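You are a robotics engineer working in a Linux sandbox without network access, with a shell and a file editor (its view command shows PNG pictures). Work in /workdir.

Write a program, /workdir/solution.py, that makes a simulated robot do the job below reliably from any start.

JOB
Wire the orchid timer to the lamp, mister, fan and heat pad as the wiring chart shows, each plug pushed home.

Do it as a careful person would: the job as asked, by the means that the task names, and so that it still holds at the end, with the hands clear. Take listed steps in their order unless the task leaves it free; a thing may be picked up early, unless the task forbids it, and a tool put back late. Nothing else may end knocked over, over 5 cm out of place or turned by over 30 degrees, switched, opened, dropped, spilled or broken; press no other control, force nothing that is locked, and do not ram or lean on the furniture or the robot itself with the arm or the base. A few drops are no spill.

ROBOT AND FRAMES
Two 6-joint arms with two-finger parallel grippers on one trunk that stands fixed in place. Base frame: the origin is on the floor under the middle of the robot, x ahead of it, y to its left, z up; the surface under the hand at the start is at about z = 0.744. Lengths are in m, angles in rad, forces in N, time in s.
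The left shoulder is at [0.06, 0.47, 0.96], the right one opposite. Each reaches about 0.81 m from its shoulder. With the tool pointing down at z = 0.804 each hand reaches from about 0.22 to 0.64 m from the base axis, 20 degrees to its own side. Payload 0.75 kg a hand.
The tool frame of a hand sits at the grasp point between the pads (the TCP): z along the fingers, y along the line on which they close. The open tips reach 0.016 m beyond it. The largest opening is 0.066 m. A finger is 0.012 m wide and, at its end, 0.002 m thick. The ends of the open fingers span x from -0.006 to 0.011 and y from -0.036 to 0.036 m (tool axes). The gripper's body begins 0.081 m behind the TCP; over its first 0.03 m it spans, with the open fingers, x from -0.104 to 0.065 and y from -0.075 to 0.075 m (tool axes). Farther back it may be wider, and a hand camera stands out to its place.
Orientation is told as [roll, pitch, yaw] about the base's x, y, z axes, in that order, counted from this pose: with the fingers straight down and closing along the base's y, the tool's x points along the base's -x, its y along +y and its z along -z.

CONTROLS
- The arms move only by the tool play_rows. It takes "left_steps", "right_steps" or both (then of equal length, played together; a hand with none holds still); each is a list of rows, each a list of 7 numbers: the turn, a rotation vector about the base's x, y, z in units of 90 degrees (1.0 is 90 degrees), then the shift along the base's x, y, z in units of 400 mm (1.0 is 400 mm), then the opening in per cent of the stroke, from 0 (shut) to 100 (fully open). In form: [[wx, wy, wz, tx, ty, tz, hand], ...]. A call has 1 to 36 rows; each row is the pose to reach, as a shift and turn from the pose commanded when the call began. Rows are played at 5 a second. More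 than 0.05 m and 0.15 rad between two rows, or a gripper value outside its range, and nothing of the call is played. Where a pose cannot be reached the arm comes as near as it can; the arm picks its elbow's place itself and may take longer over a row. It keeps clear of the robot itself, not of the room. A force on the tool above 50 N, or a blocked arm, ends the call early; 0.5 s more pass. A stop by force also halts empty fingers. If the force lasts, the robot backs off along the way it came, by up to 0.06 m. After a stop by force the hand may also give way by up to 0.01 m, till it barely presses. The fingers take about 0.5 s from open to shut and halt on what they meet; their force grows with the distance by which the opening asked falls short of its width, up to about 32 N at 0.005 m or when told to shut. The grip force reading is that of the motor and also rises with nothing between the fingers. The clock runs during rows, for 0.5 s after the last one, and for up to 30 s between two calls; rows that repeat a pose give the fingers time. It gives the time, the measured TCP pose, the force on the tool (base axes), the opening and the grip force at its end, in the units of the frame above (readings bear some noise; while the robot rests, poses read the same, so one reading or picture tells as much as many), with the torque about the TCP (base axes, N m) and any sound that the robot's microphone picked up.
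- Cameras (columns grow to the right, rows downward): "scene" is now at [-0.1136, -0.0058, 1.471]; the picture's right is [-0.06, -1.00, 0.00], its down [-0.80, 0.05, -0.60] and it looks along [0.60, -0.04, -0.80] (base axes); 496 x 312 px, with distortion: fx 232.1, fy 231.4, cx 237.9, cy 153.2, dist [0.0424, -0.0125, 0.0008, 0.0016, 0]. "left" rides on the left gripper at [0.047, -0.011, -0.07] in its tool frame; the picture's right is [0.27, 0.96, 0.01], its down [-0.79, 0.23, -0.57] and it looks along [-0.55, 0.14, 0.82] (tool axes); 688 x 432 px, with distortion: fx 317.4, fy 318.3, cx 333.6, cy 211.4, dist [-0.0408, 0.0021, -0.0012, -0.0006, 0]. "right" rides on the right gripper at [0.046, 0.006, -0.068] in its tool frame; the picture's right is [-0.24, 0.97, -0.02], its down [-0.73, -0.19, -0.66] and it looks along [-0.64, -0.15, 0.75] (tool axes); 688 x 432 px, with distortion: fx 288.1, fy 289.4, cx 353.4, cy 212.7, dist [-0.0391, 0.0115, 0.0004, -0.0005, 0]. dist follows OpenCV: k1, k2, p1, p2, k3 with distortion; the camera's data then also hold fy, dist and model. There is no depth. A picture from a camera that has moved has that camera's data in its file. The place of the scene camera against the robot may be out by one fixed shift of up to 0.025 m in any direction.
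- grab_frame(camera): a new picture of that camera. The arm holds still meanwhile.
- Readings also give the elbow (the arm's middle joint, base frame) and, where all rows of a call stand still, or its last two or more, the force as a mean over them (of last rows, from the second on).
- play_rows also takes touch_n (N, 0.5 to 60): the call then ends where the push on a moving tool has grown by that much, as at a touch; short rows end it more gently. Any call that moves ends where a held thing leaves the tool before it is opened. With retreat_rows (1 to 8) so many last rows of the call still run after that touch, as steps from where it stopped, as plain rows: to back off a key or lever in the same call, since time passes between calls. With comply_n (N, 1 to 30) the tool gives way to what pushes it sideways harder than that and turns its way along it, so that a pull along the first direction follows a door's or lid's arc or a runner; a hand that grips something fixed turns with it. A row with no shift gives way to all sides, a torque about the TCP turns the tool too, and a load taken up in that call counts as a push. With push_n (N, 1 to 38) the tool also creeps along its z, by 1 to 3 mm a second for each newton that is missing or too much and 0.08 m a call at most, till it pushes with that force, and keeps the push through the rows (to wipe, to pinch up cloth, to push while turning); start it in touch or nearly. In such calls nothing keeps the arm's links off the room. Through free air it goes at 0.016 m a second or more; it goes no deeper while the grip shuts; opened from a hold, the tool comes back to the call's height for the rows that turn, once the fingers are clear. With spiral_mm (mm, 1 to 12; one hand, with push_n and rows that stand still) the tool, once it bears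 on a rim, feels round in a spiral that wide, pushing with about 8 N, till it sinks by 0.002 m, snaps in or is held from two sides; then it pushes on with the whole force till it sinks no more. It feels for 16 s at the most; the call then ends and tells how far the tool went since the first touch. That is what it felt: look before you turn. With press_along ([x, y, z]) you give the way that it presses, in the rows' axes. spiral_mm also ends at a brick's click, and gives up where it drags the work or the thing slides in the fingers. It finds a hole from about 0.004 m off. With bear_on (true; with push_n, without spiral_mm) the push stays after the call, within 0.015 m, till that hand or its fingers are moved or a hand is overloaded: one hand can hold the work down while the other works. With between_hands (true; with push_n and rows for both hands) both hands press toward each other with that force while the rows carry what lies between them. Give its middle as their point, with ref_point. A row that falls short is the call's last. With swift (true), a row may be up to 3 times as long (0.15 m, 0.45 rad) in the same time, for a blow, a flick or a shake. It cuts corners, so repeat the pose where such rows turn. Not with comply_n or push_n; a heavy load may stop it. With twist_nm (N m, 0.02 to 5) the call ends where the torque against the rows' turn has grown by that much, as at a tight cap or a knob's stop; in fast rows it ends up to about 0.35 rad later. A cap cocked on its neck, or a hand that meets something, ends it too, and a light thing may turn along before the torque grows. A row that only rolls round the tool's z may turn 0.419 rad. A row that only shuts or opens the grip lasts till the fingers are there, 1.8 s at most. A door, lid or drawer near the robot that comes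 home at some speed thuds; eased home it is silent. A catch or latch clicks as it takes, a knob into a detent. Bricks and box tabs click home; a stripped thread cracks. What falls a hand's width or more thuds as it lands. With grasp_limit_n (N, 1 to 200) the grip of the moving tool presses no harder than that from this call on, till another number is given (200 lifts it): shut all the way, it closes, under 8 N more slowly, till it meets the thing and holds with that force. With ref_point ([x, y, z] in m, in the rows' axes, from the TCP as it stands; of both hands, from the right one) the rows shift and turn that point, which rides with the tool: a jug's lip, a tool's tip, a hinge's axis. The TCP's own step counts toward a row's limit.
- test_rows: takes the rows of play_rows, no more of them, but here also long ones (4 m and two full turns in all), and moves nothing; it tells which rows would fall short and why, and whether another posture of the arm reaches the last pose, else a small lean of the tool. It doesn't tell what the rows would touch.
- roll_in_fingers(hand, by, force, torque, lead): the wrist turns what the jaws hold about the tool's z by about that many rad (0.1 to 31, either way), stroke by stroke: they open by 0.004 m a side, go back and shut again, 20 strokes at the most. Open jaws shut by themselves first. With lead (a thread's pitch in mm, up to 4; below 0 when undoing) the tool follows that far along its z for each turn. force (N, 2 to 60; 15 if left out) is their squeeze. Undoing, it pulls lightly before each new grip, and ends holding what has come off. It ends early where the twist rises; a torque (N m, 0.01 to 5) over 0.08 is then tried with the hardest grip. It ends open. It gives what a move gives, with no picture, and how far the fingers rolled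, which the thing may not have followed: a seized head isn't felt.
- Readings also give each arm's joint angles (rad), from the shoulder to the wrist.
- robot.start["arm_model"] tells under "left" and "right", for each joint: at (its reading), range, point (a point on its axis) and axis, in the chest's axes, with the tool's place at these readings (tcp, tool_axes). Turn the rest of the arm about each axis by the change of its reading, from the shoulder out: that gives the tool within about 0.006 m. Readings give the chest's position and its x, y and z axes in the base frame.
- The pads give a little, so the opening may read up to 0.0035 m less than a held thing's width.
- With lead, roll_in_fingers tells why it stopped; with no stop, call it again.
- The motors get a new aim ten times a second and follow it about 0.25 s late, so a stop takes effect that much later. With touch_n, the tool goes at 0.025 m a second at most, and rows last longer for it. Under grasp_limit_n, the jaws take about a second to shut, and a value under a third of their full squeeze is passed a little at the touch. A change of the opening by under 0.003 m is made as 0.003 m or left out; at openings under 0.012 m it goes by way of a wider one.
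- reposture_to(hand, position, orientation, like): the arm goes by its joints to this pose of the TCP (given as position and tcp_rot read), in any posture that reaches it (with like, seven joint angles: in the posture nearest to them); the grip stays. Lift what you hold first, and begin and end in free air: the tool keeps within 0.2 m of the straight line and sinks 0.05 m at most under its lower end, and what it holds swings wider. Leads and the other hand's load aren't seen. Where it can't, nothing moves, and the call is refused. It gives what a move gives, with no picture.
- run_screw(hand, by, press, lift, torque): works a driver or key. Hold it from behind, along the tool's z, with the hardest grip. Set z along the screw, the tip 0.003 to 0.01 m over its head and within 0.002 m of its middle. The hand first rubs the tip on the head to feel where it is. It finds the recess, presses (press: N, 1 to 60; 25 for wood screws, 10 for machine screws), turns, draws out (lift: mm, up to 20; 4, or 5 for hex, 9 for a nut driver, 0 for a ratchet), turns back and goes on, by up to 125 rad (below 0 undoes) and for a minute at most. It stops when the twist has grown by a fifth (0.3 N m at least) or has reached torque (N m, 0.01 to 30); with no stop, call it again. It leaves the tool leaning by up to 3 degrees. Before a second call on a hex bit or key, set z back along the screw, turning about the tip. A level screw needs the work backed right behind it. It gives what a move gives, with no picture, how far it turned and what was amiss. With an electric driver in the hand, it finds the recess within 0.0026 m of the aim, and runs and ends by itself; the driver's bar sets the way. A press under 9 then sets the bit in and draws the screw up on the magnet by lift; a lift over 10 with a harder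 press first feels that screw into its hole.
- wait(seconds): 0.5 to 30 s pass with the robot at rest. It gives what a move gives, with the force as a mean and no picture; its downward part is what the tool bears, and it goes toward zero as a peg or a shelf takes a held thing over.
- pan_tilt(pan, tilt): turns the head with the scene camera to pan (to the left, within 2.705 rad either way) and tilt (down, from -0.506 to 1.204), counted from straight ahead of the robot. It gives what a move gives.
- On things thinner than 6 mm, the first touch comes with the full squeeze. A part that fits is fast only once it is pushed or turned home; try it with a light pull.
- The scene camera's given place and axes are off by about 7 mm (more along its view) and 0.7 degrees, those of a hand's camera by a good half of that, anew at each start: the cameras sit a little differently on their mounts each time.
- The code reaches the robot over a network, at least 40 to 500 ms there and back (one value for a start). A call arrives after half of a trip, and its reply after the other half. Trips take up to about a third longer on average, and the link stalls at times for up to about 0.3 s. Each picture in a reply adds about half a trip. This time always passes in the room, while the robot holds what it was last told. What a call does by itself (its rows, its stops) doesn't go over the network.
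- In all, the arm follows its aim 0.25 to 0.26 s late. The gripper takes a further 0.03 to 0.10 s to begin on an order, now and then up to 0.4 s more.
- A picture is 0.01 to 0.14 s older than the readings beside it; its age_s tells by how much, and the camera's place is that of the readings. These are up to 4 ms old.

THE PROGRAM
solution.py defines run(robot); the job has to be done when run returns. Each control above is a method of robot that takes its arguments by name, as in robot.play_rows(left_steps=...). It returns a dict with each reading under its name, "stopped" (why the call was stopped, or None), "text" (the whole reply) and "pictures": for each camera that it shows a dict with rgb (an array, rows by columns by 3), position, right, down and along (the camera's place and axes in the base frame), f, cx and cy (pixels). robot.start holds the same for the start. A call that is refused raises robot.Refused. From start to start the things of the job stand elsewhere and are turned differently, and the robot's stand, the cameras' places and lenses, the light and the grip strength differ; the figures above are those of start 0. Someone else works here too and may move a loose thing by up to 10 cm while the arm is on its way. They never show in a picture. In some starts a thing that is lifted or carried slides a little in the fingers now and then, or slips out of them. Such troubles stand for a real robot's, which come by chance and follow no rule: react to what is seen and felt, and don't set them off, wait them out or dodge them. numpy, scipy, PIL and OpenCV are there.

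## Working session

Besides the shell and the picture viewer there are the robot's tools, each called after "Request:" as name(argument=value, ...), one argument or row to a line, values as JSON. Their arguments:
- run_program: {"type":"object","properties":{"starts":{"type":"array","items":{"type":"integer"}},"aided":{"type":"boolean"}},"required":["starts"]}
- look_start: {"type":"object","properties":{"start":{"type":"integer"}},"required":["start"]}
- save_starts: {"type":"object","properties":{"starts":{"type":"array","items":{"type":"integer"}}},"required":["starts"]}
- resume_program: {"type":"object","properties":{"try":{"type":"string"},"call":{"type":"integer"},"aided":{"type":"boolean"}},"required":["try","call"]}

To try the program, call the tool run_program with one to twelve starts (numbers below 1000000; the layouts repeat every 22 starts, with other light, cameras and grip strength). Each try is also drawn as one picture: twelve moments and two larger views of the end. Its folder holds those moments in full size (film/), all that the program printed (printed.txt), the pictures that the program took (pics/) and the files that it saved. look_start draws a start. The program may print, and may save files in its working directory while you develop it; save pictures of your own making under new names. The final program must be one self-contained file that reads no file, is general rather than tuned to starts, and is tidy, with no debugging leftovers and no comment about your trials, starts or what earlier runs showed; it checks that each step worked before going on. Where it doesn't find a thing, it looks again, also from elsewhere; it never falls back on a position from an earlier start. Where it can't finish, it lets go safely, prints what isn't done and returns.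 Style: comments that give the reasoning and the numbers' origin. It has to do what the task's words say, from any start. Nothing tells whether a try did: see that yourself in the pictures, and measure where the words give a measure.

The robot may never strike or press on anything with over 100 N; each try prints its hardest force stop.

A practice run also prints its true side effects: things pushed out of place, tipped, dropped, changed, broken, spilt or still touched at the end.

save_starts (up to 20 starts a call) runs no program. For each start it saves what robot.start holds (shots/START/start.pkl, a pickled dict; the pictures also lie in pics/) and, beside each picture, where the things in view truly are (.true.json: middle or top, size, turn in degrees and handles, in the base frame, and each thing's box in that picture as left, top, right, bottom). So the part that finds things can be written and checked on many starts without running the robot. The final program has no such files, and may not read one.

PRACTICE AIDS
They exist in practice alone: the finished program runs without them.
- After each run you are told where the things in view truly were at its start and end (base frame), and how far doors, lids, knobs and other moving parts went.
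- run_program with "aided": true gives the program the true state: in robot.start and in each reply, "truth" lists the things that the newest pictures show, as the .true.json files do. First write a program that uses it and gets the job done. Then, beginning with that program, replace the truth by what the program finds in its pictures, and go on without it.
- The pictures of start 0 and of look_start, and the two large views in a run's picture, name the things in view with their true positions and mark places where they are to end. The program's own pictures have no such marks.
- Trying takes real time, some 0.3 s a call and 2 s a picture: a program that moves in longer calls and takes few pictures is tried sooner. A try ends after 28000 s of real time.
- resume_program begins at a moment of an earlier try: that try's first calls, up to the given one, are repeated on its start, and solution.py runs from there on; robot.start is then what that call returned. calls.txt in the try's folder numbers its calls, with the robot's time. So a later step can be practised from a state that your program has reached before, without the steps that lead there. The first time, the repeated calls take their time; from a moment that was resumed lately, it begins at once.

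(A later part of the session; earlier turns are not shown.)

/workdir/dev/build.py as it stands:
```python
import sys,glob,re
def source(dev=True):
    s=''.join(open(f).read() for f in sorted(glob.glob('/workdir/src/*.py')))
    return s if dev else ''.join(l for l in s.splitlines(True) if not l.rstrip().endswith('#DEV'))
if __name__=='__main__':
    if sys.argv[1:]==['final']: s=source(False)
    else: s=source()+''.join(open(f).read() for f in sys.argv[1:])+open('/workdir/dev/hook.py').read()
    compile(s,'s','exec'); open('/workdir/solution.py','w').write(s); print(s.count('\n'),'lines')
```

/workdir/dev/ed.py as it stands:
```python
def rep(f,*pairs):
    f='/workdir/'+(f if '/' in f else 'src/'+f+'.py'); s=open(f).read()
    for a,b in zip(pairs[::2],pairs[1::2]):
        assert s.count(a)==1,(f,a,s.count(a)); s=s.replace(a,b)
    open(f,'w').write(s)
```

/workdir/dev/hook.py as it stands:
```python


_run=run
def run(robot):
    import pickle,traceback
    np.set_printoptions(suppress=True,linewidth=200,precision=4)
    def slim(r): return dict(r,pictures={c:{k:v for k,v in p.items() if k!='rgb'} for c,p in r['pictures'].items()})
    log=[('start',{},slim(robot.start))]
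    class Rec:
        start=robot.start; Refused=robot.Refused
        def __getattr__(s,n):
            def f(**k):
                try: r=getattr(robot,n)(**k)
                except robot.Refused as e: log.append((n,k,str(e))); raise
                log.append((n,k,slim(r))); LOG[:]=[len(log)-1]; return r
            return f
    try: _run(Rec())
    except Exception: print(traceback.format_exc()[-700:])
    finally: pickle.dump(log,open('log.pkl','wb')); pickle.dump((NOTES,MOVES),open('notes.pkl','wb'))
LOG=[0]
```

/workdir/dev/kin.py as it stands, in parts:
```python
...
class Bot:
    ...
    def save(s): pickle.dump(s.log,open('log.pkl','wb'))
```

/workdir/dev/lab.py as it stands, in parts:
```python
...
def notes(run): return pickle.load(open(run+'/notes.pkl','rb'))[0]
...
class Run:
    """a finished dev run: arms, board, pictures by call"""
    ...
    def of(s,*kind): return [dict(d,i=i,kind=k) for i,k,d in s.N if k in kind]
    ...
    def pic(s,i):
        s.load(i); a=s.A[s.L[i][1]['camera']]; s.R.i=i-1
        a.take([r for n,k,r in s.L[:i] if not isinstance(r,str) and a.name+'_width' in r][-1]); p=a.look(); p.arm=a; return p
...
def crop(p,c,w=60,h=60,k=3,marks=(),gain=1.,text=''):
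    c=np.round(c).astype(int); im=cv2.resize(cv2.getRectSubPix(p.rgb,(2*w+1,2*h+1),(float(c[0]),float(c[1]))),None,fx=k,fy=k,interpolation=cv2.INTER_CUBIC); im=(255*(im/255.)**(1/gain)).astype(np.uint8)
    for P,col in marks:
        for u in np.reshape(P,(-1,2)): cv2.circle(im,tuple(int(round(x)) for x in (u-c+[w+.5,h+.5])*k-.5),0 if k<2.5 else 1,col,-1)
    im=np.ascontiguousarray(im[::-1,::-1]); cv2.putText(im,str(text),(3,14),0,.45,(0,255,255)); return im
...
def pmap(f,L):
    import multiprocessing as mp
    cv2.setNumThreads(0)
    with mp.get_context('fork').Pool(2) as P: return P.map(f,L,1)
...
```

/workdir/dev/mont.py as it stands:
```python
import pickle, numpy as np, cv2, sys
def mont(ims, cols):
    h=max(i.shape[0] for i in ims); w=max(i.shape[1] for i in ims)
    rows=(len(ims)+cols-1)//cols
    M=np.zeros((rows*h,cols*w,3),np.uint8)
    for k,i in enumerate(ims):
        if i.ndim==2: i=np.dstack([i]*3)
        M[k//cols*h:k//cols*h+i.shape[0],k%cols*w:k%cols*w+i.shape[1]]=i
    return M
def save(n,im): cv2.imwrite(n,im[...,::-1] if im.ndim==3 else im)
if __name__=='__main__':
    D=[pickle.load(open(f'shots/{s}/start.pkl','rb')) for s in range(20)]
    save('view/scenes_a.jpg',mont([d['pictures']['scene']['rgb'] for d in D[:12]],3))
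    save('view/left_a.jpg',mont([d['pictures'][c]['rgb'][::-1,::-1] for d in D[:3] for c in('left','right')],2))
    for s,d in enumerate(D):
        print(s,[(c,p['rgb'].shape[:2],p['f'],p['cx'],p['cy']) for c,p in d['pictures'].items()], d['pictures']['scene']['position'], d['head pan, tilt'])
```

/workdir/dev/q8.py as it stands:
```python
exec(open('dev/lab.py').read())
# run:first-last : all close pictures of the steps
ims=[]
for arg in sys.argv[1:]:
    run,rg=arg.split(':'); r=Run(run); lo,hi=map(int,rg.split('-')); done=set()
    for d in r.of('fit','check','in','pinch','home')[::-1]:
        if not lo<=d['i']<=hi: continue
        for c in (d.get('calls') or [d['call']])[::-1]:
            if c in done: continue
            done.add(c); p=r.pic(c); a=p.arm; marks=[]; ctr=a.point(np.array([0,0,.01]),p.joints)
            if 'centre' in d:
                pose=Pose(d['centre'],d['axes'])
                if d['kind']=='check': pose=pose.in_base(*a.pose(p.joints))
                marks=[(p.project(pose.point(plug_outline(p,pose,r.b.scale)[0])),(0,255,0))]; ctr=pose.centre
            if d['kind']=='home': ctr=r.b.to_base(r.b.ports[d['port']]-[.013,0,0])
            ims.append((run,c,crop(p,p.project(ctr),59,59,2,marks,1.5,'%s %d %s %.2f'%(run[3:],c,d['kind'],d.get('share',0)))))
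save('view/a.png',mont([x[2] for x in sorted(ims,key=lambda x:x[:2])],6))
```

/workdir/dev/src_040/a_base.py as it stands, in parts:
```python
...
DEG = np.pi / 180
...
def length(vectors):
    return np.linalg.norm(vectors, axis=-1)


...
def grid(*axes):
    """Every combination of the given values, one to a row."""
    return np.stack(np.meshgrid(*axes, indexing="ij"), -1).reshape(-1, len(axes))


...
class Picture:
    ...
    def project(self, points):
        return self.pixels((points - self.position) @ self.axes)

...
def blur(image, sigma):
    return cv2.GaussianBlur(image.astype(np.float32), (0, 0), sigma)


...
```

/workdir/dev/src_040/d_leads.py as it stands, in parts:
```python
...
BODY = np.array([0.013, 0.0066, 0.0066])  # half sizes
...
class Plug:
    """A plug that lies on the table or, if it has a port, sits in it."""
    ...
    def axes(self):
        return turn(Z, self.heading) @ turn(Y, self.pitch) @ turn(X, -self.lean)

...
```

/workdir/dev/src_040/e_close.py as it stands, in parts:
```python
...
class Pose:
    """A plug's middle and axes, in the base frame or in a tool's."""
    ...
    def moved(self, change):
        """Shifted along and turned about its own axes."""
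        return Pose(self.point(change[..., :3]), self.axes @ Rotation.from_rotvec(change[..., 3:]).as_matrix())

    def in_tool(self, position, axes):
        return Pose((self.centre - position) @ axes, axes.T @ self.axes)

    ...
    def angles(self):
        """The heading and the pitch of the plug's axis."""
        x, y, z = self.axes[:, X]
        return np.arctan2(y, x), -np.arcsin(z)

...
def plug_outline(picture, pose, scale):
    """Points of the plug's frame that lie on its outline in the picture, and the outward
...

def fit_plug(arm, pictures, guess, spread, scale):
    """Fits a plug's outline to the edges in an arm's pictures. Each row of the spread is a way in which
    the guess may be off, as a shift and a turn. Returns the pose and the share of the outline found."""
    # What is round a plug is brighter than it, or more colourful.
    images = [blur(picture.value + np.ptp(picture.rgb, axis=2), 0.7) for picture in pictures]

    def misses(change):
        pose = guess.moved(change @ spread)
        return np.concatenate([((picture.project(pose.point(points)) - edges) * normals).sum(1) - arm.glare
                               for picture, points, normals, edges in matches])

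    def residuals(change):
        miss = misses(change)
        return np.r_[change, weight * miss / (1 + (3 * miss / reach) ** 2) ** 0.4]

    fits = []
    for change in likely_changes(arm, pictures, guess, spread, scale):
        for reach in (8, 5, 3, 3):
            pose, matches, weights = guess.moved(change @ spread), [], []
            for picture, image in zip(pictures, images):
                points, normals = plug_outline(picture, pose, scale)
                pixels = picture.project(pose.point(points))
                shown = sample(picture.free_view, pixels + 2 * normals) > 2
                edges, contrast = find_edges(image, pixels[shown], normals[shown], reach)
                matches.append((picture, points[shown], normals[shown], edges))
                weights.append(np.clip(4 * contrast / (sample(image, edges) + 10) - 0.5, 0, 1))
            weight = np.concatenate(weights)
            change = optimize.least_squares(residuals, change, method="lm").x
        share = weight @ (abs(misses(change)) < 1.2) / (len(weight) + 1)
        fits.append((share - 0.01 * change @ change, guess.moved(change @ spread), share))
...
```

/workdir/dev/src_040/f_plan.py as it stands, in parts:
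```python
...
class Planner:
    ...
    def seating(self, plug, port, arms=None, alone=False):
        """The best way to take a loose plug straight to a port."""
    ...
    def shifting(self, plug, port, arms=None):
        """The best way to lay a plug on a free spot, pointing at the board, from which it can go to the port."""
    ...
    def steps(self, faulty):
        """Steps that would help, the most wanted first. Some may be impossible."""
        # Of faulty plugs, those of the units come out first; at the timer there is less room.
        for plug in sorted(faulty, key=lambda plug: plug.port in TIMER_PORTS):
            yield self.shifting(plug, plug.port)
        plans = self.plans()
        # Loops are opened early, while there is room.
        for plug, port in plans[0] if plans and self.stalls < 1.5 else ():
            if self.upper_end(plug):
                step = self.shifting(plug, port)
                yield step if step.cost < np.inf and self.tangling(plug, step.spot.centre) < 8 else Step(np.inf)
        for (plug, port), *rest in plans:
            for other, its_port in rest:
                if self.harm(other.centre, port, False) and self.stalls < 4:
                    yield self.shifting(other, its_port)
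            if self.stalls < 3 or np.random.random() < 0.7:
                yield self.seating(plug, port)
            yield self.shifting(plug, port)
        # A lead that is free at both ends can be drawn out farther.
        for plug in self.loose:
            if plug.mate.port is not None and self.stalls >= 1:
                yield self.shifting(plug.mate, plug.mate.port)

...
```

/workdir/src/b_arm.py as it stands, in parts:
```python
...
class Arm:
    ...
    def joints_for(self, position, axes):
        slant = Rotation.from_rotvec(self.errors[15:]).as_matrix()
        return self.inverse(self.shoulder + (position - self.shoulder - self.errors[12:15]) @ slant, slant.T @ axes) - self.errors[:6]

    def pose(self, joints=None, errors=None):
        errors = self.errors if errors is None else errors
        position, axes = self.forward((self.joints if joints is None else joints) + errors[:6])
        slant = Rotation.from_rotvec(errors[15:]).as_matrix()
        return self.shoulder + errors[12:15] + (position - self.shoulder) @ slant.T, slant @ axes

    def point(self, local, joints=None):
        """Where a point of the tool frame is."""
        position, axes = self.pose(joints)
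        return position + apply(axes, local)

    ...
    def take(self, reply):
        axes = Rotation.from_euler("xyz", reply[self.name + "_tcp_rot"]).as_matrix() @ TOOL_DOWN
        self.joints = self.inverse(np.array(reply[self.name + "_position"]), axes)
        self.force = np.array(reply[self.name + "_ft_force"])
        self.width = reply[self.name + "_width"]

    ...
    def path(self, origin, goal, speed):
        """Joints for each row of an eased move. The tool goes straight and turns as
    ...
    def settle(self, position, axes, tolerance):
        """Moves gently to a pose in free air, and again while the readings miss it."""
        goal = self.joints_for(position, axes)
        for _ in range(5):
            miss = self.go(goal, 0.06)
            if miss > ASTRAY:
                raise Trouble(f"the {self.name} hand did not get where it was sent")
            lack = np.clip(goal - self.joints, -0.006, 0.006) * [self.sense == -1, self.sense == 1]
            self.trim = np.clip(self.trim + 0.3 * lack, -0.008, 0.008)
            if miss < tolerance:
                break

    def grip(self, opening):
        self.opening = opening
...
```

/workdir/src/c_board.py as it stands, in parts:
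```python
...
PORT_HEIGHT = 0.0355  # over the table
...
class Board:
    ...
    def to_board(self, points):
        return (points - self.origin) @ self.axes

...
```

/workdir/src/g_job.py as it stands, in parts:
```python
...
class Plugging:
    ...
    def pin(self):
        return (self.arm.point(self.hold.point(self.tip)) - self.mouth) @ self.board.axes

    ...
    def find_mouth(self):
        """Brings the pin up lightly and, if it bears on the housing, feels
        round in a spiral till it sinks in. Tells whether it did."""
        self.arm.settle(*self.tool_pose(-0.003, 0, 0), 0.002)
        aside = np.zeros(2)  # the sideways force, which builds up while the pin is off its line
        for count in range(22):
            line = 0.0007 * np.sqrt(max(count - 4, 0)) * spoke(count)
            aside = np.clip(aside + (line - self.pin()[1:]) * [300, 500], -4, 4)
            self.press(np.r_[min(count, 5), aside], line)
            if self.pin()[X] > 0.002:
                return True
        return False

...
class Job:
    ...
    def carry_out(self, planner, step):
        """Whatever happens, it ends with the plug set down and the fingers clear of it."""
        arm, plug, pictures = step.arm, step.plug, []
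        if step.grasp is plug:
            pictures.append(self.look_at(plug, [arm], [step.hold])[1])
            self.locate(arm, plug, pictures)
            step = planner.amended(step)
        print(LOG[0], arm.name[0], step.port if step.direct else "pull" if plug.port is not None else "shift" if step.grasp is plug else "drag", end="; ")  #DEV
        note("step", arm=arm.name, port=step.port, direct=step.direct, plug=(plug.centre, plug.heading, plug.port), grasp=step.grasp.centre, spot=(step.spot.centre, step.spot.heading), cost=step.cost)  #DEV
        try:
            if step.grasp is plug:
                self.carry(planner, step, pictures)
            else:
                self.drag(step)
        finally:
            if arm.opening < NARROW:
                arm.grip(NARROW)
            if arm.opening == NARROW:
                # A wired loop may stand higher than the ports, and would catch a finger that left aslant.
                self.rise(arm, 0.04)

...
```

```bash
cd /workdir && python3 dev/q8.py 041s45103:265-286 041s45103:312-325 && cat > dev/m3.py <<'EOF'
exec(open('dev/lab.py').read())
# pitch of fitted plugs, the lowest finger tip of the aimed grasp, and settles that used all five tries
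rows=[]; n5=[]; tot=0; tm=[]
for run in sorted(glob.glob('runs/03[569]_*')+glob.glob('runs/04*')):
    if not os.path.exists(run+'/notes.pkl'): continue
    r=Run(run); tab=r.b.origin[2]-PORT_HEIGHT
    for h in r.of('hold'):
        f=[d for d in r.of('fit') if d['i']<h['i']][-1]; m=[m for m in r.M if m[-1]<h['i']][-1]; a=r.A[h['arm']]
        tips=grid([-.0015,.011],[-.0105,.0105],[.016]); low=lambda q:(a.point(tips,q)[:,2].min()-tab)*1e3
        rows.append((run[5:],h['i'],Pose(f['centre'],f['axes']).angles()[1]/DEG,(f['centre'][2]-tab)*1e3,low(m[2]),low(m[5]),f['share']))
    for k,g in itertools.groupby(r.M,key=lambda m:tuple(m[2])):
        g=list(g); tot+=1; a=r.A[g[0][0]]
        if len(g)>=5: n5.append((run[5:],g[0][-1],round(1e3*r.b.to_board(a.pose(g[0][2])[0])[2]),[round(1e3*length(a.pose(m[5])[0]-a.pose(m[2])[0]),1).item() for m in g]))
A=np.array([x[2:] for x in rows]); print(len(A)); print(np.percentile(A,[0,1,5,50,95,99,100],axis=0).round(1))
for x in rows:
    if x[4]<-4.5 or abs(x[2])>15: print(x[:2],np.round(x[2:],1))
print(tot,len(n5)); [print(*x) for x in n5 if x[3][-1]>1.5]
EOF
python3 dev/m3.py
```

```text
290
[[-14.8   0.2  -8.3  -2.4   0.5]
 [ -5.5   2.3  -5.2  -2.    0.6]
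 [ -1.4   5.1  -2.5  -1.4   0.7]
 [  0.9   6.6  -0.8   0.    0.9]
 [  5.3   8.5   1.3   1.9   1. ]
 [  8.3  10.1   3.3   4.3   1. ]
 [ 16.2  12.2   7.2   8.2   1. ]]
('036_start67', 629) [16.2 12.2  7.2  8.2  1. ]
('040_start219', 146) [-3.2  2.3 -5.6 -0.8  0.6]
('040_start219', 398) [-5.5  0.2 -8.3 -0.6  0.8]
('040_start219', 642) [ 0.7  2.3 -5.2 -0.2  0.8]
('041_start45103', 275) [-14.8   2.6  -6.8  -1.9   0.7]
7067 26
036_start67 375 -14 [2.9, 2.2, 2.0, 2.0, 2.0]
036_start67 421 -15 [3.0, 2.6, 2.5, 2.5, 2.3]
039_start71 423 0 [1.9, 2.7, 1.9, 2.8, 2.0]
039_start77 413 1 [3.8, 2.6, 2.2, 2.0, 2.2]
040_start219 89 -19 [2.3, 2.3, 3.5, 3.0, 2.9]
040_start219 139 -22 [5.0, 5.0, 4.9, 4.9, 4.9]
040_start219 391 -22 [5.9, 5.8, 5.7, 5.7, 5.7]
040_start219 433 -19 [2.3, 1.9, 1.9, 1.9, 2.0]
040_start219 568 -19 [2.5, 2.1, 2.0, 2.0, 2.1]
040_start219 635 -20 [2.4, 2.4, 2.3, 2.4, 2.4]
040_start2222 208 2 [4.8, 3.3, 3.1, 2.7, 2.4]
040_start2222 214 -14 [2.5, 1.9, 1.9, 1.9, 1.9]
041_start45103 268 -21 [3.4, 3.5, 3.4, 3.5, 3.6]
041_start45103 550 4 [4.7, 1.8, 1.9, 2.3, 2.0]
```

View /workdir/view/a.png

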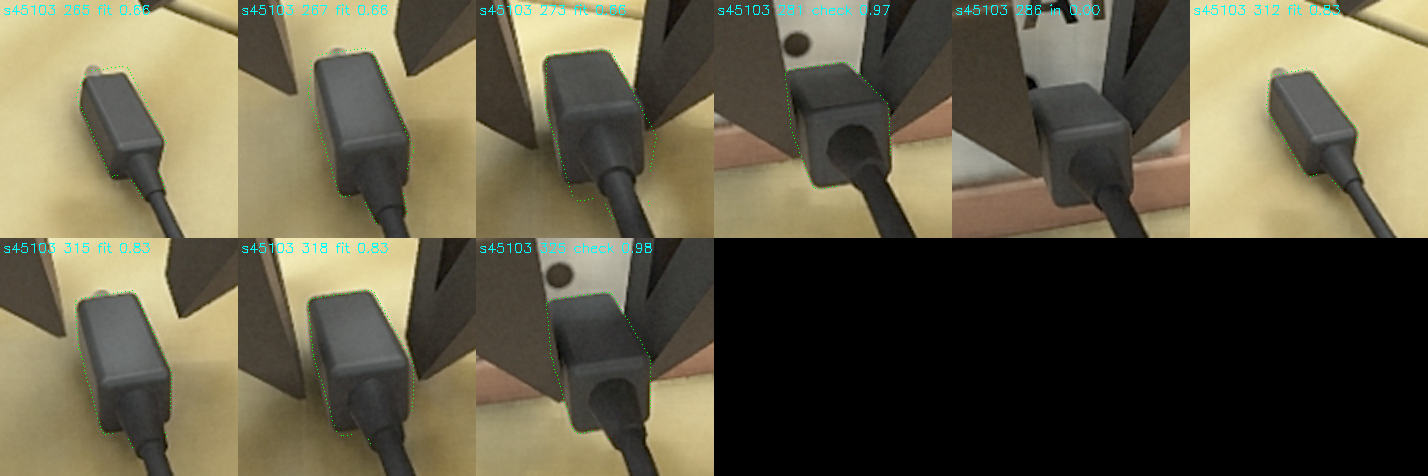

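```bash
cd /workdir && python3 - <<'EOF'
exec(open('dev/lab.py').read())
r=Run('041s45103'); tab=r.b.origin[2]-PORT_HEIGHT
def show(t,c,ax,sh): print(t,(r.b.to_board(c)*1e3).round(1)+[0,0,35.5],(Rotation.from_matrix(r.b.axes.T@ax).as_euler('ZYX')/DEG).round(1),round(float(sh),2))
ims=[]
for d in r.of('fit'):
    if 260<d['i']<320:
        show(d['calls'],d['centre'],d['axes'],d['share'])
        p=r.pic(d['calls'][-1]); a=p.arm; pose=Pose(d['centre'],d['axes'])
        g=Plug([*d['centre'][:2],tab+BODY[2]],pose.angles()[0]); q,sh=fit_plug(a,[p],Pose(g.centre,g.axes),np.diag([.003,.003,.003,.2,.25,.12]),r.b.scale); show('   alone',q.centre,q.axes,sh)
        ims.append(crop(p,p.project(pose.centre),38,50,3,[(p.project(x.point(plug_outline(p,x,r.b.scale)[0])),c) for x,c in((pose,(0,255,0)),(q,(255,0,0)))],1.5,d['i']))
        p.rgb=np.dstack([np.clip(blur(p.value+np.ptp(p.rgb,axis=2),.7)*.7,0,255).astype(np.uint8)]*3); ims.append(crop(p,p.project(pose.centre),38,50,3))
print(r.b.scale,[(a.errors*1e3).round(1) for a in r.arms])
save('view/a.png',mont(ims[::2]+ims[1::2],6))
EOF
```

```text
[265] [-133.9 -314.2    5. ] [-40.2   0.1   0.1] 0.99
   alone [-134.  -313.8    5.4] [-40.5   0.7  -0.3] 0.99
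[265, 267] [-132.  -319.3    1. ] [-37.9 -10.7   1.5] 0.79
   alone [-134.  -316.7    4.5] [-40.1  -2.6  -2.3] 0.95
[265, 267, 273] [-132.3 -317.9    2.6] [-35.5 -14.8   4.1] 0.66
   alone [-132.9 -316.1    5.4] [-39.2  -1.2   0.8] 0.89
[312] [-134.6 -316.8    5.6] [-32.1   0.4   0.1] 0.98
   alone [-134.6 -316.9    5.5] [-32.    0.3   0.2] 0.98
[312, 315] [-133.9 -318.     4.7] [-31.7  -1.1  -0.8] 0.9
   alone [-133.9 -318.     4.8] [-31.9  -1.5  -1.8] 0.85
[312, 315, 318] [-134.1 -317.4    5.3] [-30.9  -1.8   0. ] 0.83
   alone [-133.2 -317.5    5.3] [-31.2  -1.1   0.4] 0.86
1.039520538589232 [array([ 12.1,   4.7,   3.5, -53.1,  20.7,  -9.4,  -0.5,  -0.4,  -4.9,   0. ,  -0. ,  -0.8,  -0. ,   1.7,   1.6,  -1.1,  -0.9,  -0.2]), array([-15.8,  -0.1,  -7.3,  76.7,  -0.9,  37. ,  10.1,   3.6,  -5.5,  -1.8,  -0.7,  -0.8,   0.7,  -1.6,  -1.3,   8.2,   2.7,  -0.3])]
```

View /workdir/view/a.png

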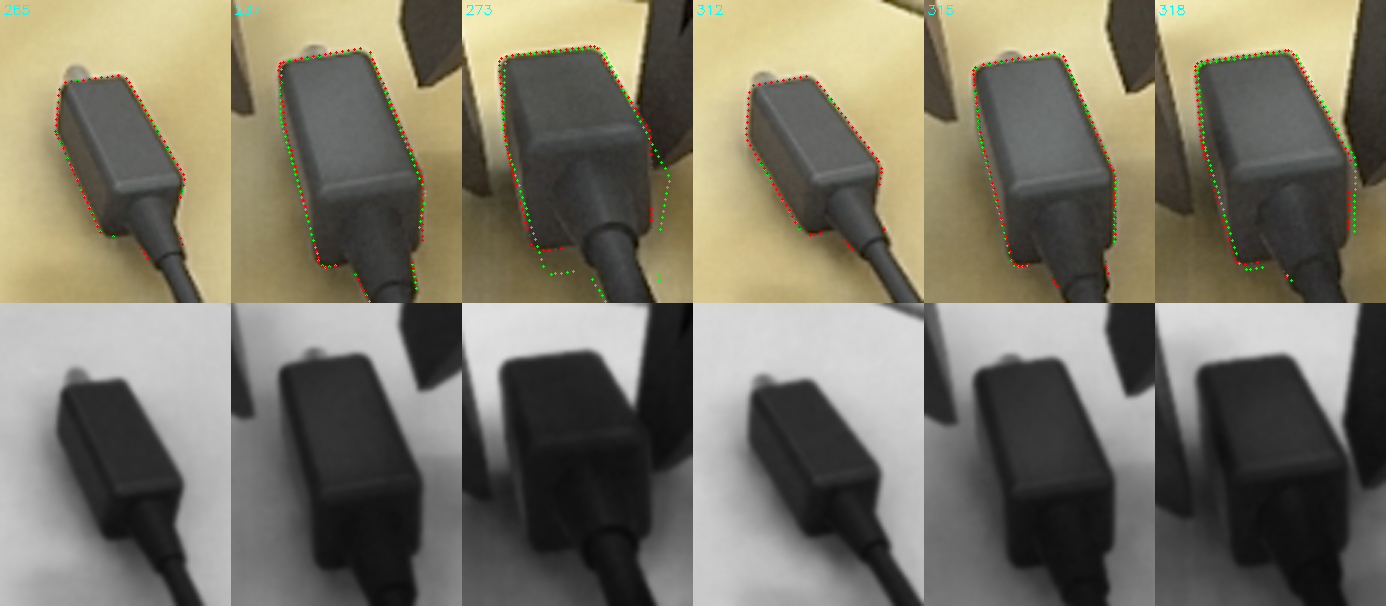

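```bash
cd /workdir && cat > dev/f4.py <<'EOF'
exec(open('dev/lab.py').read())
src=open('src/e_close.py').read(); src=src[src.index('def fit_plug'):].replace('def fit_plug','def fit_plug2')
src=src.replace("""        pose = guess.moved(change @ spread)
        return np.concatenate([((picture.project(pose.point(points)) - edges) * normals).sum(1) - arm.glare
                               for picture, points, normals, edges in matches])""","""        pose = guess.moved(change[:6] @ spread)
        return np.concatenate([((picture.project(pose.point(points)+slip) - edges) * normals).sum(1) - arm.glare
                               for (picture, points, normals, edges),slip in zip(matches,slips(change))])""")
src=src.replace("        for reach in (8, 5, 3, 3):","        change=np.r_[change,np.zeros(3*len(pictures)-3)]\n        for reach in (8, 5, 3, 3):").replace("change @ spread","change[:6] @ spread")
src=src.replace("for picture, image in zip(pictures, images):","for picture, image, slip in zip(pictures, images, slips(change)):").replace("pixels = picture.project(pose.point(points))","pixels = picture.project(pose.point(points)+slip)")
exec(src); SL=.001
def slips(c): return SL*np.r_[c[6:],0,0,0].reshape(-1,3)
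def one(run):
    global SL
    r=Run(run); tab=r.b.origin[2]-PORT_HEIGHT; out=[]
    for h in r.of('hold'):
        F=[d for d in r.of('fit') if d['i']<h['i']][-3:]; a=r.A[h['arm']]; P=[r.pic(c) for c in F[-1]['calls']]
        k=[d for d in r.of('check','hold') if d['i']>h['i']][:1]; k=k[0] if k and k[0]['kind']=='check' else None
        a.take(r.L[h['i']][2]); tool=a.pose(); row=[]
        for mode in ('run','alone',.0005,.0015):
            pose,share=Pose(F[0]['centre'],F[0]['axes']),0
            if mode=='run': pose,share=Pose(F[2]['centre'],F[2]['axes']),F[2]['share']
            else:
              for n in (2,3):
                g=Plug(pose.centre,pose.angles()[0],pitch=pose.angles()[1]); g=Pose(g.centre,g.axes)
                if mode=='alone': pose,share=fit_plug(a,P[n-1:n],g,np.diag([.002,.002,.002,.2,.1,.06]),r.b.scale)
                else: SL=mode; pose,share=fit_plug2(a,P[:n],g,np.diag([.003,.003,.006,.2,.25,.12]),r.b.scale)
            t=pose.in_tool(*tool); tilt=lambda ax:np.arctan2(ax[2,0],-ax[0,0])/DEG
            row.append([(pose.centre[2]-tab)*1e3,pose.angles()[1]/DEG,share]+(list((t.centre-k['centre'])[::2]*1e3)+[tilt(t.axes)-tilt(k['axes'])] if k else [np.nan]*3))
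        out.append((run[5:],h['i'],row))
    return out
R=sum(pmap(one,[x for x in sorted(glob.glob('runs/03[56]_*')+glob.glob('runs/04*')) if os.path.exists(x+'/notes.pkl') and 'start219' not in x]),[])
pickle.dump(R,open('/tmp/f4.pkl','wb')); A=np.array([x[2] for x in R]); print(len(A))
for j,n in enumerate('z pitch share dx dz dtilt'.split()): print(n); print(np.nanpercentile(A[:,:,j],[0,2,16,50,84,98,100],axis=0).T.round(2))
EOF
time python3 dev/f4.py
```

```text
203
z
[[ 2.61  4.81  5.81  6.48  7.65  9.34 12.2 ]
 [ 3.22  3.88  4.73  5.52  6.74  8.37 10.54]
 [ 3.27  4.25  5.15  5.88  6.98  8.75 10.89]
 [ 3.28  4.04  5.03  5.78  6.91  8.41 10.37]]
pitch
[[-14.82  -1.79  -0.12   1.05   2.31   7.2   16.21]
 [-11.49  -4.32  -2.37  -1.4   -0.19   3.12  14.09]
 [-11.29  -1.55  -1.1   -0.43   0.54   5.26  14.5 ]
 [-11.43  -2.14  -1.39  -0.65   0.32   3.18  13.87]]
share
[[0.51 0.66 0.84 0.93 0.98 1.   1.  ]
 [0.51 0.77 0.86 0.92 0.98 0.99 0.99]
 [0.61 0.8  0.89 0.95 0.99 1.   1.  ]
 [0.61 0.8  0.9  0.95 0.99 1.   1.  ]]
dx
[[-1.08 -0.72 -0.19  0.38  0.84  1.76  2.68]
 [-1.86 -1.68 -0.96 -0.37  0.28  1.02  2.37]
 [-1.53 -1.27 -0.67 -0.21  0.38  1.11  2.23]
 [-2.26 -1.51 -0.78 -0.28  0.32  1.06  2.2 ]]
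dz
[[-1.73 -1.36 -0.6  -0.06  0.61  1.55  3.38]
 [-1.34 -0.49  0.52  1.23  2.1   2.89  3.32]
 [-1.36 -0.53  0.2   0.86  1.53  2.22  2.51]
 [-0.84 -0.5   0.31  0.94  1.74  2.71  2.93]]
dtilt
[[-14.01  -3.02  -1.29   0.1    1.23   2.78   5.06]
 [ -9.15  -5.39  -3.99  -2.27  -0.91   1.63   2.85]
 [ -4.75  -4.18  -2.48  -1.35  -0.33   1.65   3.08]
 [ -5.9   -4.54  -2.84  -1.64  -0.53   1.59   2.92]]
real	3m53.782s
user	7m14.003s
sys	0m8.546s
```

```bash
cd /workdir && python3 - <<'EOF'
exec(open('dev/ed.py').read())
rep('b_arm',"""        goal = self.joints_for(position, axes)
        for _ in range(5):""","""        goal, trim = self.joints_for(position, axes), self.trim
        for _ in range(5):""","""            if miss < tolerance:
                break
""","""            if miss < tolerance:
                return
        self.trim = trim  # the hand must be touching something, so this told nothing about its friction
""")
rep('g_job',"""            if self.pin()[X] > 0.002:
""","""            if self.pin()[X] > 0.002 and length(self.pin()[1:]) < 0.005:
""")
rep('f_plan',"""            if self.stalls < 3 or np.random.random() < 0.7:
                yield self.seating(plug, port)
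            yield self.shifting(plug, port)
""","""            direct = self.stalls < 3 or np.random.random() < 0.7
            if direct:
                yield self.seating(plug, port)
            # From close by, the direct way may turn out to be open after all.
            yield self.shifting(plug, port)._replace(direct=direct)
""")
rep('g_job',"""step.port if step.direct else "pull" if""","""step.port if step.direct and step.grasp is plug else "pull" if""","direct=step.direct, plug=","direct=step.direct and step.grasp is plug, plug=")
EOF
python3 dev/build.py && python3 -c "print([s%22 for s in (5114,31,64032,409,881444,12799)])"
```

```text
1956 lines
[10, 9, 12, 13, 14, 17]
```

Request:
run_program(
  starts=[5114,33,64032,409,881444,12799],
)

```text
start 5114: the program ran to its end; ended at 694 s after 387 calls; force stops 0; side effects: none; picture: runs/042_start5114/film.png
truly, at the start (base frame, m): black lead middle [0.332, 0.329, 0.743]; barrel plug middle [0.465, 0.324, 0.747], turned 74.0 degrees; barrel plug middle [0.391, 0.216, 0.747], turned 26.0 degrees; black lead middle [0.311, 0.074, 0.743]; barrel plug middle [0.371, 0.149, 0.747], turned 85.0 degrees; barrel plug middle [0.463, 0.056, 0.747], turned 98.0 degrees; black lead middle [0.302, -0.113, 0.743]; barrel plug middle [0.387, -0.043, 0.747], turned 91.0 degrees; barrel plug middle [0.417, -0.08, 0.747], turned 128.0 degrees; black lead middle [0.306, -0.235, 0.744]; barrel plug middle [0.397, -0.249, 0.747], turned 36.0 degrees; barrel plug middle [0.38, -0.363, 0.747], turned 39.0 degrees
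truly, at the end (base frame, m): black lead middle [0.441, 0.14, 0.761]; barrel plug middle [0.55, 0.276, 0.775], turned 82.0 degrees; barrel plug middle [0.502, -0.021, 0.775], turned 81.0 degrees; black lead middle [0.406, 0.096, 0.755]; barrel plug middle [0.527, 0.143, 0.775], turned 81.0 degrees; barrel plug middle [0.507, 0.017, 0.775], turned 81.0 degrees; black lead middle [0.369, -0.146, 0.756]; barrel plug middle [0.49, -0.096, 0.775], turned 81.0 degrees; barrel plug middle [0.471, -0.222, 0.775], turned 80.0 degrees; black lead middle [0.391, -0.19, 0.764]; barrel plug middle [0.496, -0.058, 0.775], turned 82.0 degrees; barrel plug middle [0.45, -0.356, 0.776], turned 81.0 degrees; perch middle [0.369, 0.485, 0.761], turned -141.0 degrees; perch middle [0.414, 0.521, 0.761], turned -141.0 degrees; perch block middle [0.445, 0.528, 0.752], turned -141.0 degrees; perch middle [0.458, 0.558, 0.761], turned -141.0 degrees
59 l 2; 95 l 1; 135 l 0; 177 l 3; 214 r 6; 252 r 5; 291 r 4; 332 r 7; All eight plugs are home, as the chart shows.

start 33: the program ran to its end; ended at 742 s after 410 calls; force stops 0; side effects: none; picture: runs/042_start33/film.png
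truly, at the start (base frame, m): black lead middle [0.286, 0.277, 0.741]; barrel plug middle [0.42, 0.297, 0.745], turned 75.0 degrees; barrel plug middle [0.364, 0.174, 0.745], turned 64.0 degrees; black lead middle [0.336, 0.085, 0.741]; barrel plug middle [0.457, 0.154, 0.745], turned 107.0 degrees; barrel plug middle [0.439, 0.056, 0.745], turned 109.0 degrees; black lead middle [0.258, -0.035, 0.741]; barrel plug middle [0.371, -0.007, 0.745], turned 81.0 degrees; barrel plug middle [0.374, -0.083, 0.745], turned 89.0 degrees; black lead middle [0.346, -0.311, 0.741]; barrel plug middle [0.338, -0.184, 0.745], turned -172.0 degrees; barrel plug middle [0.454, -0.239, 0.745], turned 141.0 degrees; perch middle [0.281, 0.468, 0.756], turned -128.0 degrees
truly, at the end (base frame, m): black lead middle [0.439, 0.185, 0.754]; barrel plug middle [0.523, 0.336, 0.773], turned 90.0 degrees; barrel plug middle [0.521, 0.035, 0.772], turned 89.0 degrees; black lead middle [0.408, 0.136, 0.755]; barrel plug middle [0.52, 0.201, 0.773], turned 91.0 degrees; barrel plug middle [0.521, 0.072, 0.773], turned 90.0 degrees; black lead middle [0.408, -0.102, 0.753]; barrel plug middle [0.521, -0.04, 0.772], turned 90.0 degrees; barrel plug middle [0.521, -0.169, 0.772], turned 90.0 degrees; black lead middle [0.439, -0.152, 0.753]; barrel plug middle [0.521, -0.002, 0.772], turned 90.0 degrees; barrel plug middle [0.523, -0.304, 0.772], turned 89.0 degrees; perch middle [0.281, 0.468, 0.756], turned -128.0 degrees; perch middle [0.313, 0.509, 0.756], turned -128.0 degrees; perch middle [0.345, 0.55, 0.756], turned -128.0 degrees; perch block middle [0.339, 0.521, 0.748], turned -128.0 degrees
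59 l 2; 98 l 3; 138 l 1; 177 l 0; 223 r 7; 266 r 4; 306 r 5; 347 r 6; All eight plugs are home, as the chart shows.

start 64032: the program ran to its end; ended at 848 s after 439 calls; force stops 0; side effects: none; picture: runs/042_start64032/film.png
truly, at the start (base frame, m): black lead middle [0.276, 0.265, 0.74]; barrel plug middle [0.379, 0.324, 0.744], turned 94.0 degrees; barrel plug middle [0.399, 0.256, 0.744], turned 113.0 degrees; black lead middle [0.311, 0.008, 0.74]; barrel plug middle [0.385, 0.106, 0.744], turned 124.0 degrees; barrel plug middle [0.43, 0.04, 0.744], turned 124.0 degrees; black lead middle [0.314, -0.036, 0.742]; barrel plug middle [0.441, -0.021, 0.744], turned 93.0 degrees; barrel plug middle [0.417, -0.069, 0.744], turned 87.0 degrees; black lead middle [0.287, -0.28, 0.74]; barrel plug middle [0.4, -0.263, 0.744], turned 114.0 degrees; barrel plug middle [0.398, -0.325, 0.744], turned 83.0 degrees
truly, at the end (base frame, m): black lead middle [0.39, 0.163, 0.76]; barrel plug middle [0.452, 0.326, 0.772], turned 100.0 degrees; barrel plug middle [0.497, 0.028, 0.772], turned 98.0 degrees; black lead middle [0.369, 0.112, 0.752]; barrel plug middle [0.47, 0.192, 0.772], turned 100.0 degrees; barrel plug middle [0.49, 0.066, 0.771], turned 99.0 degrees; black lead middle [0.409, -0.131, 0.752]; barrel plug middle [0.51, -0.047, 0.771], turned 99.0 degrees; barrel plug middle [0.53, -0.173, 0.771], turned 99.0 degrees; black lead middle [0.444, -0.17, 0.759]; barrel plug middle [0.503, -0.01, 0.772], turned 100.0 degrees; barrel plug middle [0.553, -0.306, 0.771], turned 99.0 degrees; perch middle [0.28, 0.454, 0.756], turned -79.0 degrees; perch middle [0.27, 0.507, 0.756], turned -79.0 degrees; perch middle [0.259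, 0.561, 0.756], turned -79.0 degrees; perch block middle [0.278, 0.537, 0.747], turned -79.0 degrees
60 r 6; 105 r 5; 149 l 2; 193 l 1; 239 l 3; 287 l 0; 332 r 4; 378 r 7; All eight plugs are home, as the chart shows.

start 409: the program ran to its end; ended at 944 s after 414 calls; force stops 0; side effects: none; picture: runs/042_start409/film.png
truly, at the start (base frame, m): black lead middle [0.363, 0.169, 0.752]; barrel plug middle [0.41, 0.301, 0.754], turned 153.0 degrees; barrel plug middle [0.434, 0.227, 0.754], turned 170.0 degrees; black lead middle [0.367, 0.156, 0.75]; barrel plug middle [0.455, 0.096, 0.754], turned 40.0 degrees; barrel plug middle [0.452, 0.065, 0.754], turned 49.0 degrees; black lead middle [0.36, -0.09, 0.75]; barrel plug middle [0.48, -0.093, 0.754], turned 71.0 degrees; barrel plug middle [0.453, -0.179, 0.754], turned 63.0 degrees; black lead middle [0.277, -0.169, 0.75]; barrel plug middle [0.396, -0.227, 0.754], turned 22.0 degrees; barrel plug middle [0.292, -0.293, 0.754], turned 41.0 degrees; perch middle [0.352, 0.467, 0.767], turned -125.0 degrees; ant moat middle [0.562, 0.402, 0.756], turned 88.0 degrees; perch middle [0.385, 0.513, 0.767], turned -125.0 degrees
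truly, at the end (base frame, m): black lead middle [0.44, 0.162, 0.769]; barrel plug middle [0.539, 0.306, 0.782], turned 86.0 degrees; barrel plug middle [0.512, 0.007, 0.782], turned 85.0 degrees; black lead middle [0.408, 0.117, 0.761]; barrel plug middle [0.524, 0.172, 0.781], turned 86.0 degrees; barrel plug middle [0.515, 0.044, 0.782], turned 86.0 degrees; black lead middle [0.388, -0.126, 0.762]; barrel plug middle [0.505, -0.07, 0.782], turned 85.0 degrees; barrel plug middle [0.496, -0.197, 0.782], turned 85.0 degrees; black lead middle [0.412, -0.177, 0.769]; barrel plug middle [0.508, -0.032, 0.782], turned 86.0 degrees; barrel plug middle [0.486, -0.332, 0.781], turned 85.0 degrees; perch middle [0.352, 0.467, 0.767], turned -125.0 degrees; perch middle [0.385, 0.513, 0.767], turned -125.0 degrees; perch block middle [0.413, 0.528, 0.758], turned -125.0 degrees; perch middle [0.418, 0.56, 0.767], turned -125.0 degrees
58 r 6; 101 r 5; 145 r 4; 185 r 7; 228 l 1; 269 l 2; 308 l 3; 349 l 0; All eight plugs are home, as the chart shows.

start 881444: the program ran to its end; ended at 1153 s after 649 calls; force stops 1, the hardest at 50 N; side effects: none; picture: runs/042_start881444/film.png
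truly, at the start (base frame, m): black lead middle [0.28, 0.232, 0.733]; barrel plug middle [0.41, 0.246, 0.737], turned 74.0 degrees; barrel plug middle [0.363, 0.135, 0.737], turned 54.0 degrees; black lead middle [0.318, -0.018, 0.736]; barrel plug middle [0.411, 0.014, 0.737], turned 91.0 degrees; barrel plug middle [0.418, 0.045, 0.738], turned 133.0 degrees; black lead middle [0.384, -0.189, 0.733]; barrel plug middle [0.477, -0.127, 0.737], turned 107.0 degrees; barrel plug middle [0.509, -0.182, 0.737], turned 117.0 degrees; black lead middle [0.379, -0.327, 0.733]; barrel plug middle [0.478, -0.255, 0.737], turned 117.0 degrees; barrel plug middle [0.474, -0.278, 0.737], turned 133.0 degrees; perch middle [0.372, 0.415, 0.749], turned -81.0 degrees; ant moat middle [0.519, 0.393, 0.739], turned 41.0 degrees; perch middle [0.364, 0.468, 0.749], turned -81.0 degrees
truly, at the end (base frame, m): black lead middle [0.412, 0.123, 0.753]; barrel plug middle [0.484, 0.282, 0.765], turned 96.0 degrees; barrel plug middle [0.509, -0.019, 0.765], turned 96.0 degrees; black lead middle [0.389, 0.069, 0.745]; barrel plug middle [0.493, 0.147, 0.765], turned 96.0 degrees; barrel plug middle [0.506, 0.019, 0.765], turned 95.0 degrees; black lead middle [0.411, -0.157, 0.745]; barrel plug middle [0.516, -0.093, 0.765], turned 95.0 degrees; barrel plug middle [0.528, -0.221, 0.765], turned 95.0 degrees; black lead middle [0.443, -0.214, 0.752]; barrel plug middle [0.513, -0.056, 0.765], turned 96.0 degrees; barrel plug middle [0.542, -0.355, 0.765], turned 94.0 degrees; perch middle [0.364, 0.468, 0.749], turned -81.0 degrees; perch middle [0.372, 0.415, 0.749], turned -81.0 degrees; perch middle [0.356, 0.52, 0.749], turned -81.0 degrees; perch block middle [0.374, 0.496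, 0.741], turned -81.0 degrees
60 r shift; 88 l 1; 136 l 0; 186 r 2; 236 l shift; 266 l 3; Looking again: a plug did not snap home.
331 l shift; 372 l 3; 418 r 5; 469 r 7; Looking again: the right hand did not get where it was sent.
495 r 7; 541 r 4; 586 r 6; All eight plugs are home, as the chart shows.

start 12799: the program ran to its end; ended at 838 s after 400 calls; force stops 0; side effects: none; picture: runs/042_start12799/film.png
truly, at the start (base frame, m): black lead middle [0.289, 0.192, 0.749]; barrel plug middle [0.383, 0.21, 0.753], turned 72.0 degrees; barrel plug middle [0.418, 0.184, 0.753], turned 110.0 degrees; black lead middle [0.269, 0.119, 0.749]; barrel plug middle [0.39, 0.113, 0.753], turned 84.0 degrees; barrel plug middle [0.364, 0.063, 0.753], turned 48.0 degrees; black lead middle [0.31, -0.071, 0.749]; barrel plug middle [0.409, 0.01, 0.753], turned 125.0 degrees; barrel plug middle [0.429, -0.109, 0.753], turned 63.0 degrees; black lead middle [0.321, -0.295, 0.749]; barrel plug middle [0.419, -0.238, 0.753], turned 87.0 degrees; barrel plug middle [0.453, -0.336, 0.753], turned 79.0 degrees; perch middle [0.293, 0.413, 0.766], turned -75.0 degrees
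truly, at the end (base frame, m): black lead middle [0.383, 0.133, 0.763]; barrel plug middle [0.445, 0.294, 0.781], turned 99.0 degrees; barrel plug middle [0.488, -0.002, 0.782], turned 98.0 degrees; black lead middle [0.361, 0.086, 0.763]; barrel plug middle [0.464, 0.161, 0.781], turned 99.0 degrees; barrel plug middle [0.483, 0.037, 0.782], turned 98.0 degrees; black lead middle [0.398, -0.162, 0.761]; barrel plug middle [0.499, -0.081, 0.782], turned 98.0 degrees; barrel plug middle [0.519, -0.205, 0.782], turned 98.0 degrees; black lead middle [0.43, -0.202, 0.768]; barrel plug middle [0.494, -0.042, 0.781], turned 98.0 degrees; barrel plug middle [0.537, -0.338, 0.782], turned 98.0 degrees; perch middle [0.278, 0.468, 0.766], turned -75.0 degrees; perch middle [0.293, 0.413, 0.766], turned -75.0 degrees; perch middle [0.263, 0.524, 0.766], turned -75.0 degrees; perch block middle [0.285, 0.5, 0.757], turned -75.0 degrees
58 r 6; 98 r 5; 138 r 7; 177 r 4; 215 l 2; 257 l 3; 299 l 1; 338 l 0; All eight plugs are home, as the chart shows.
```

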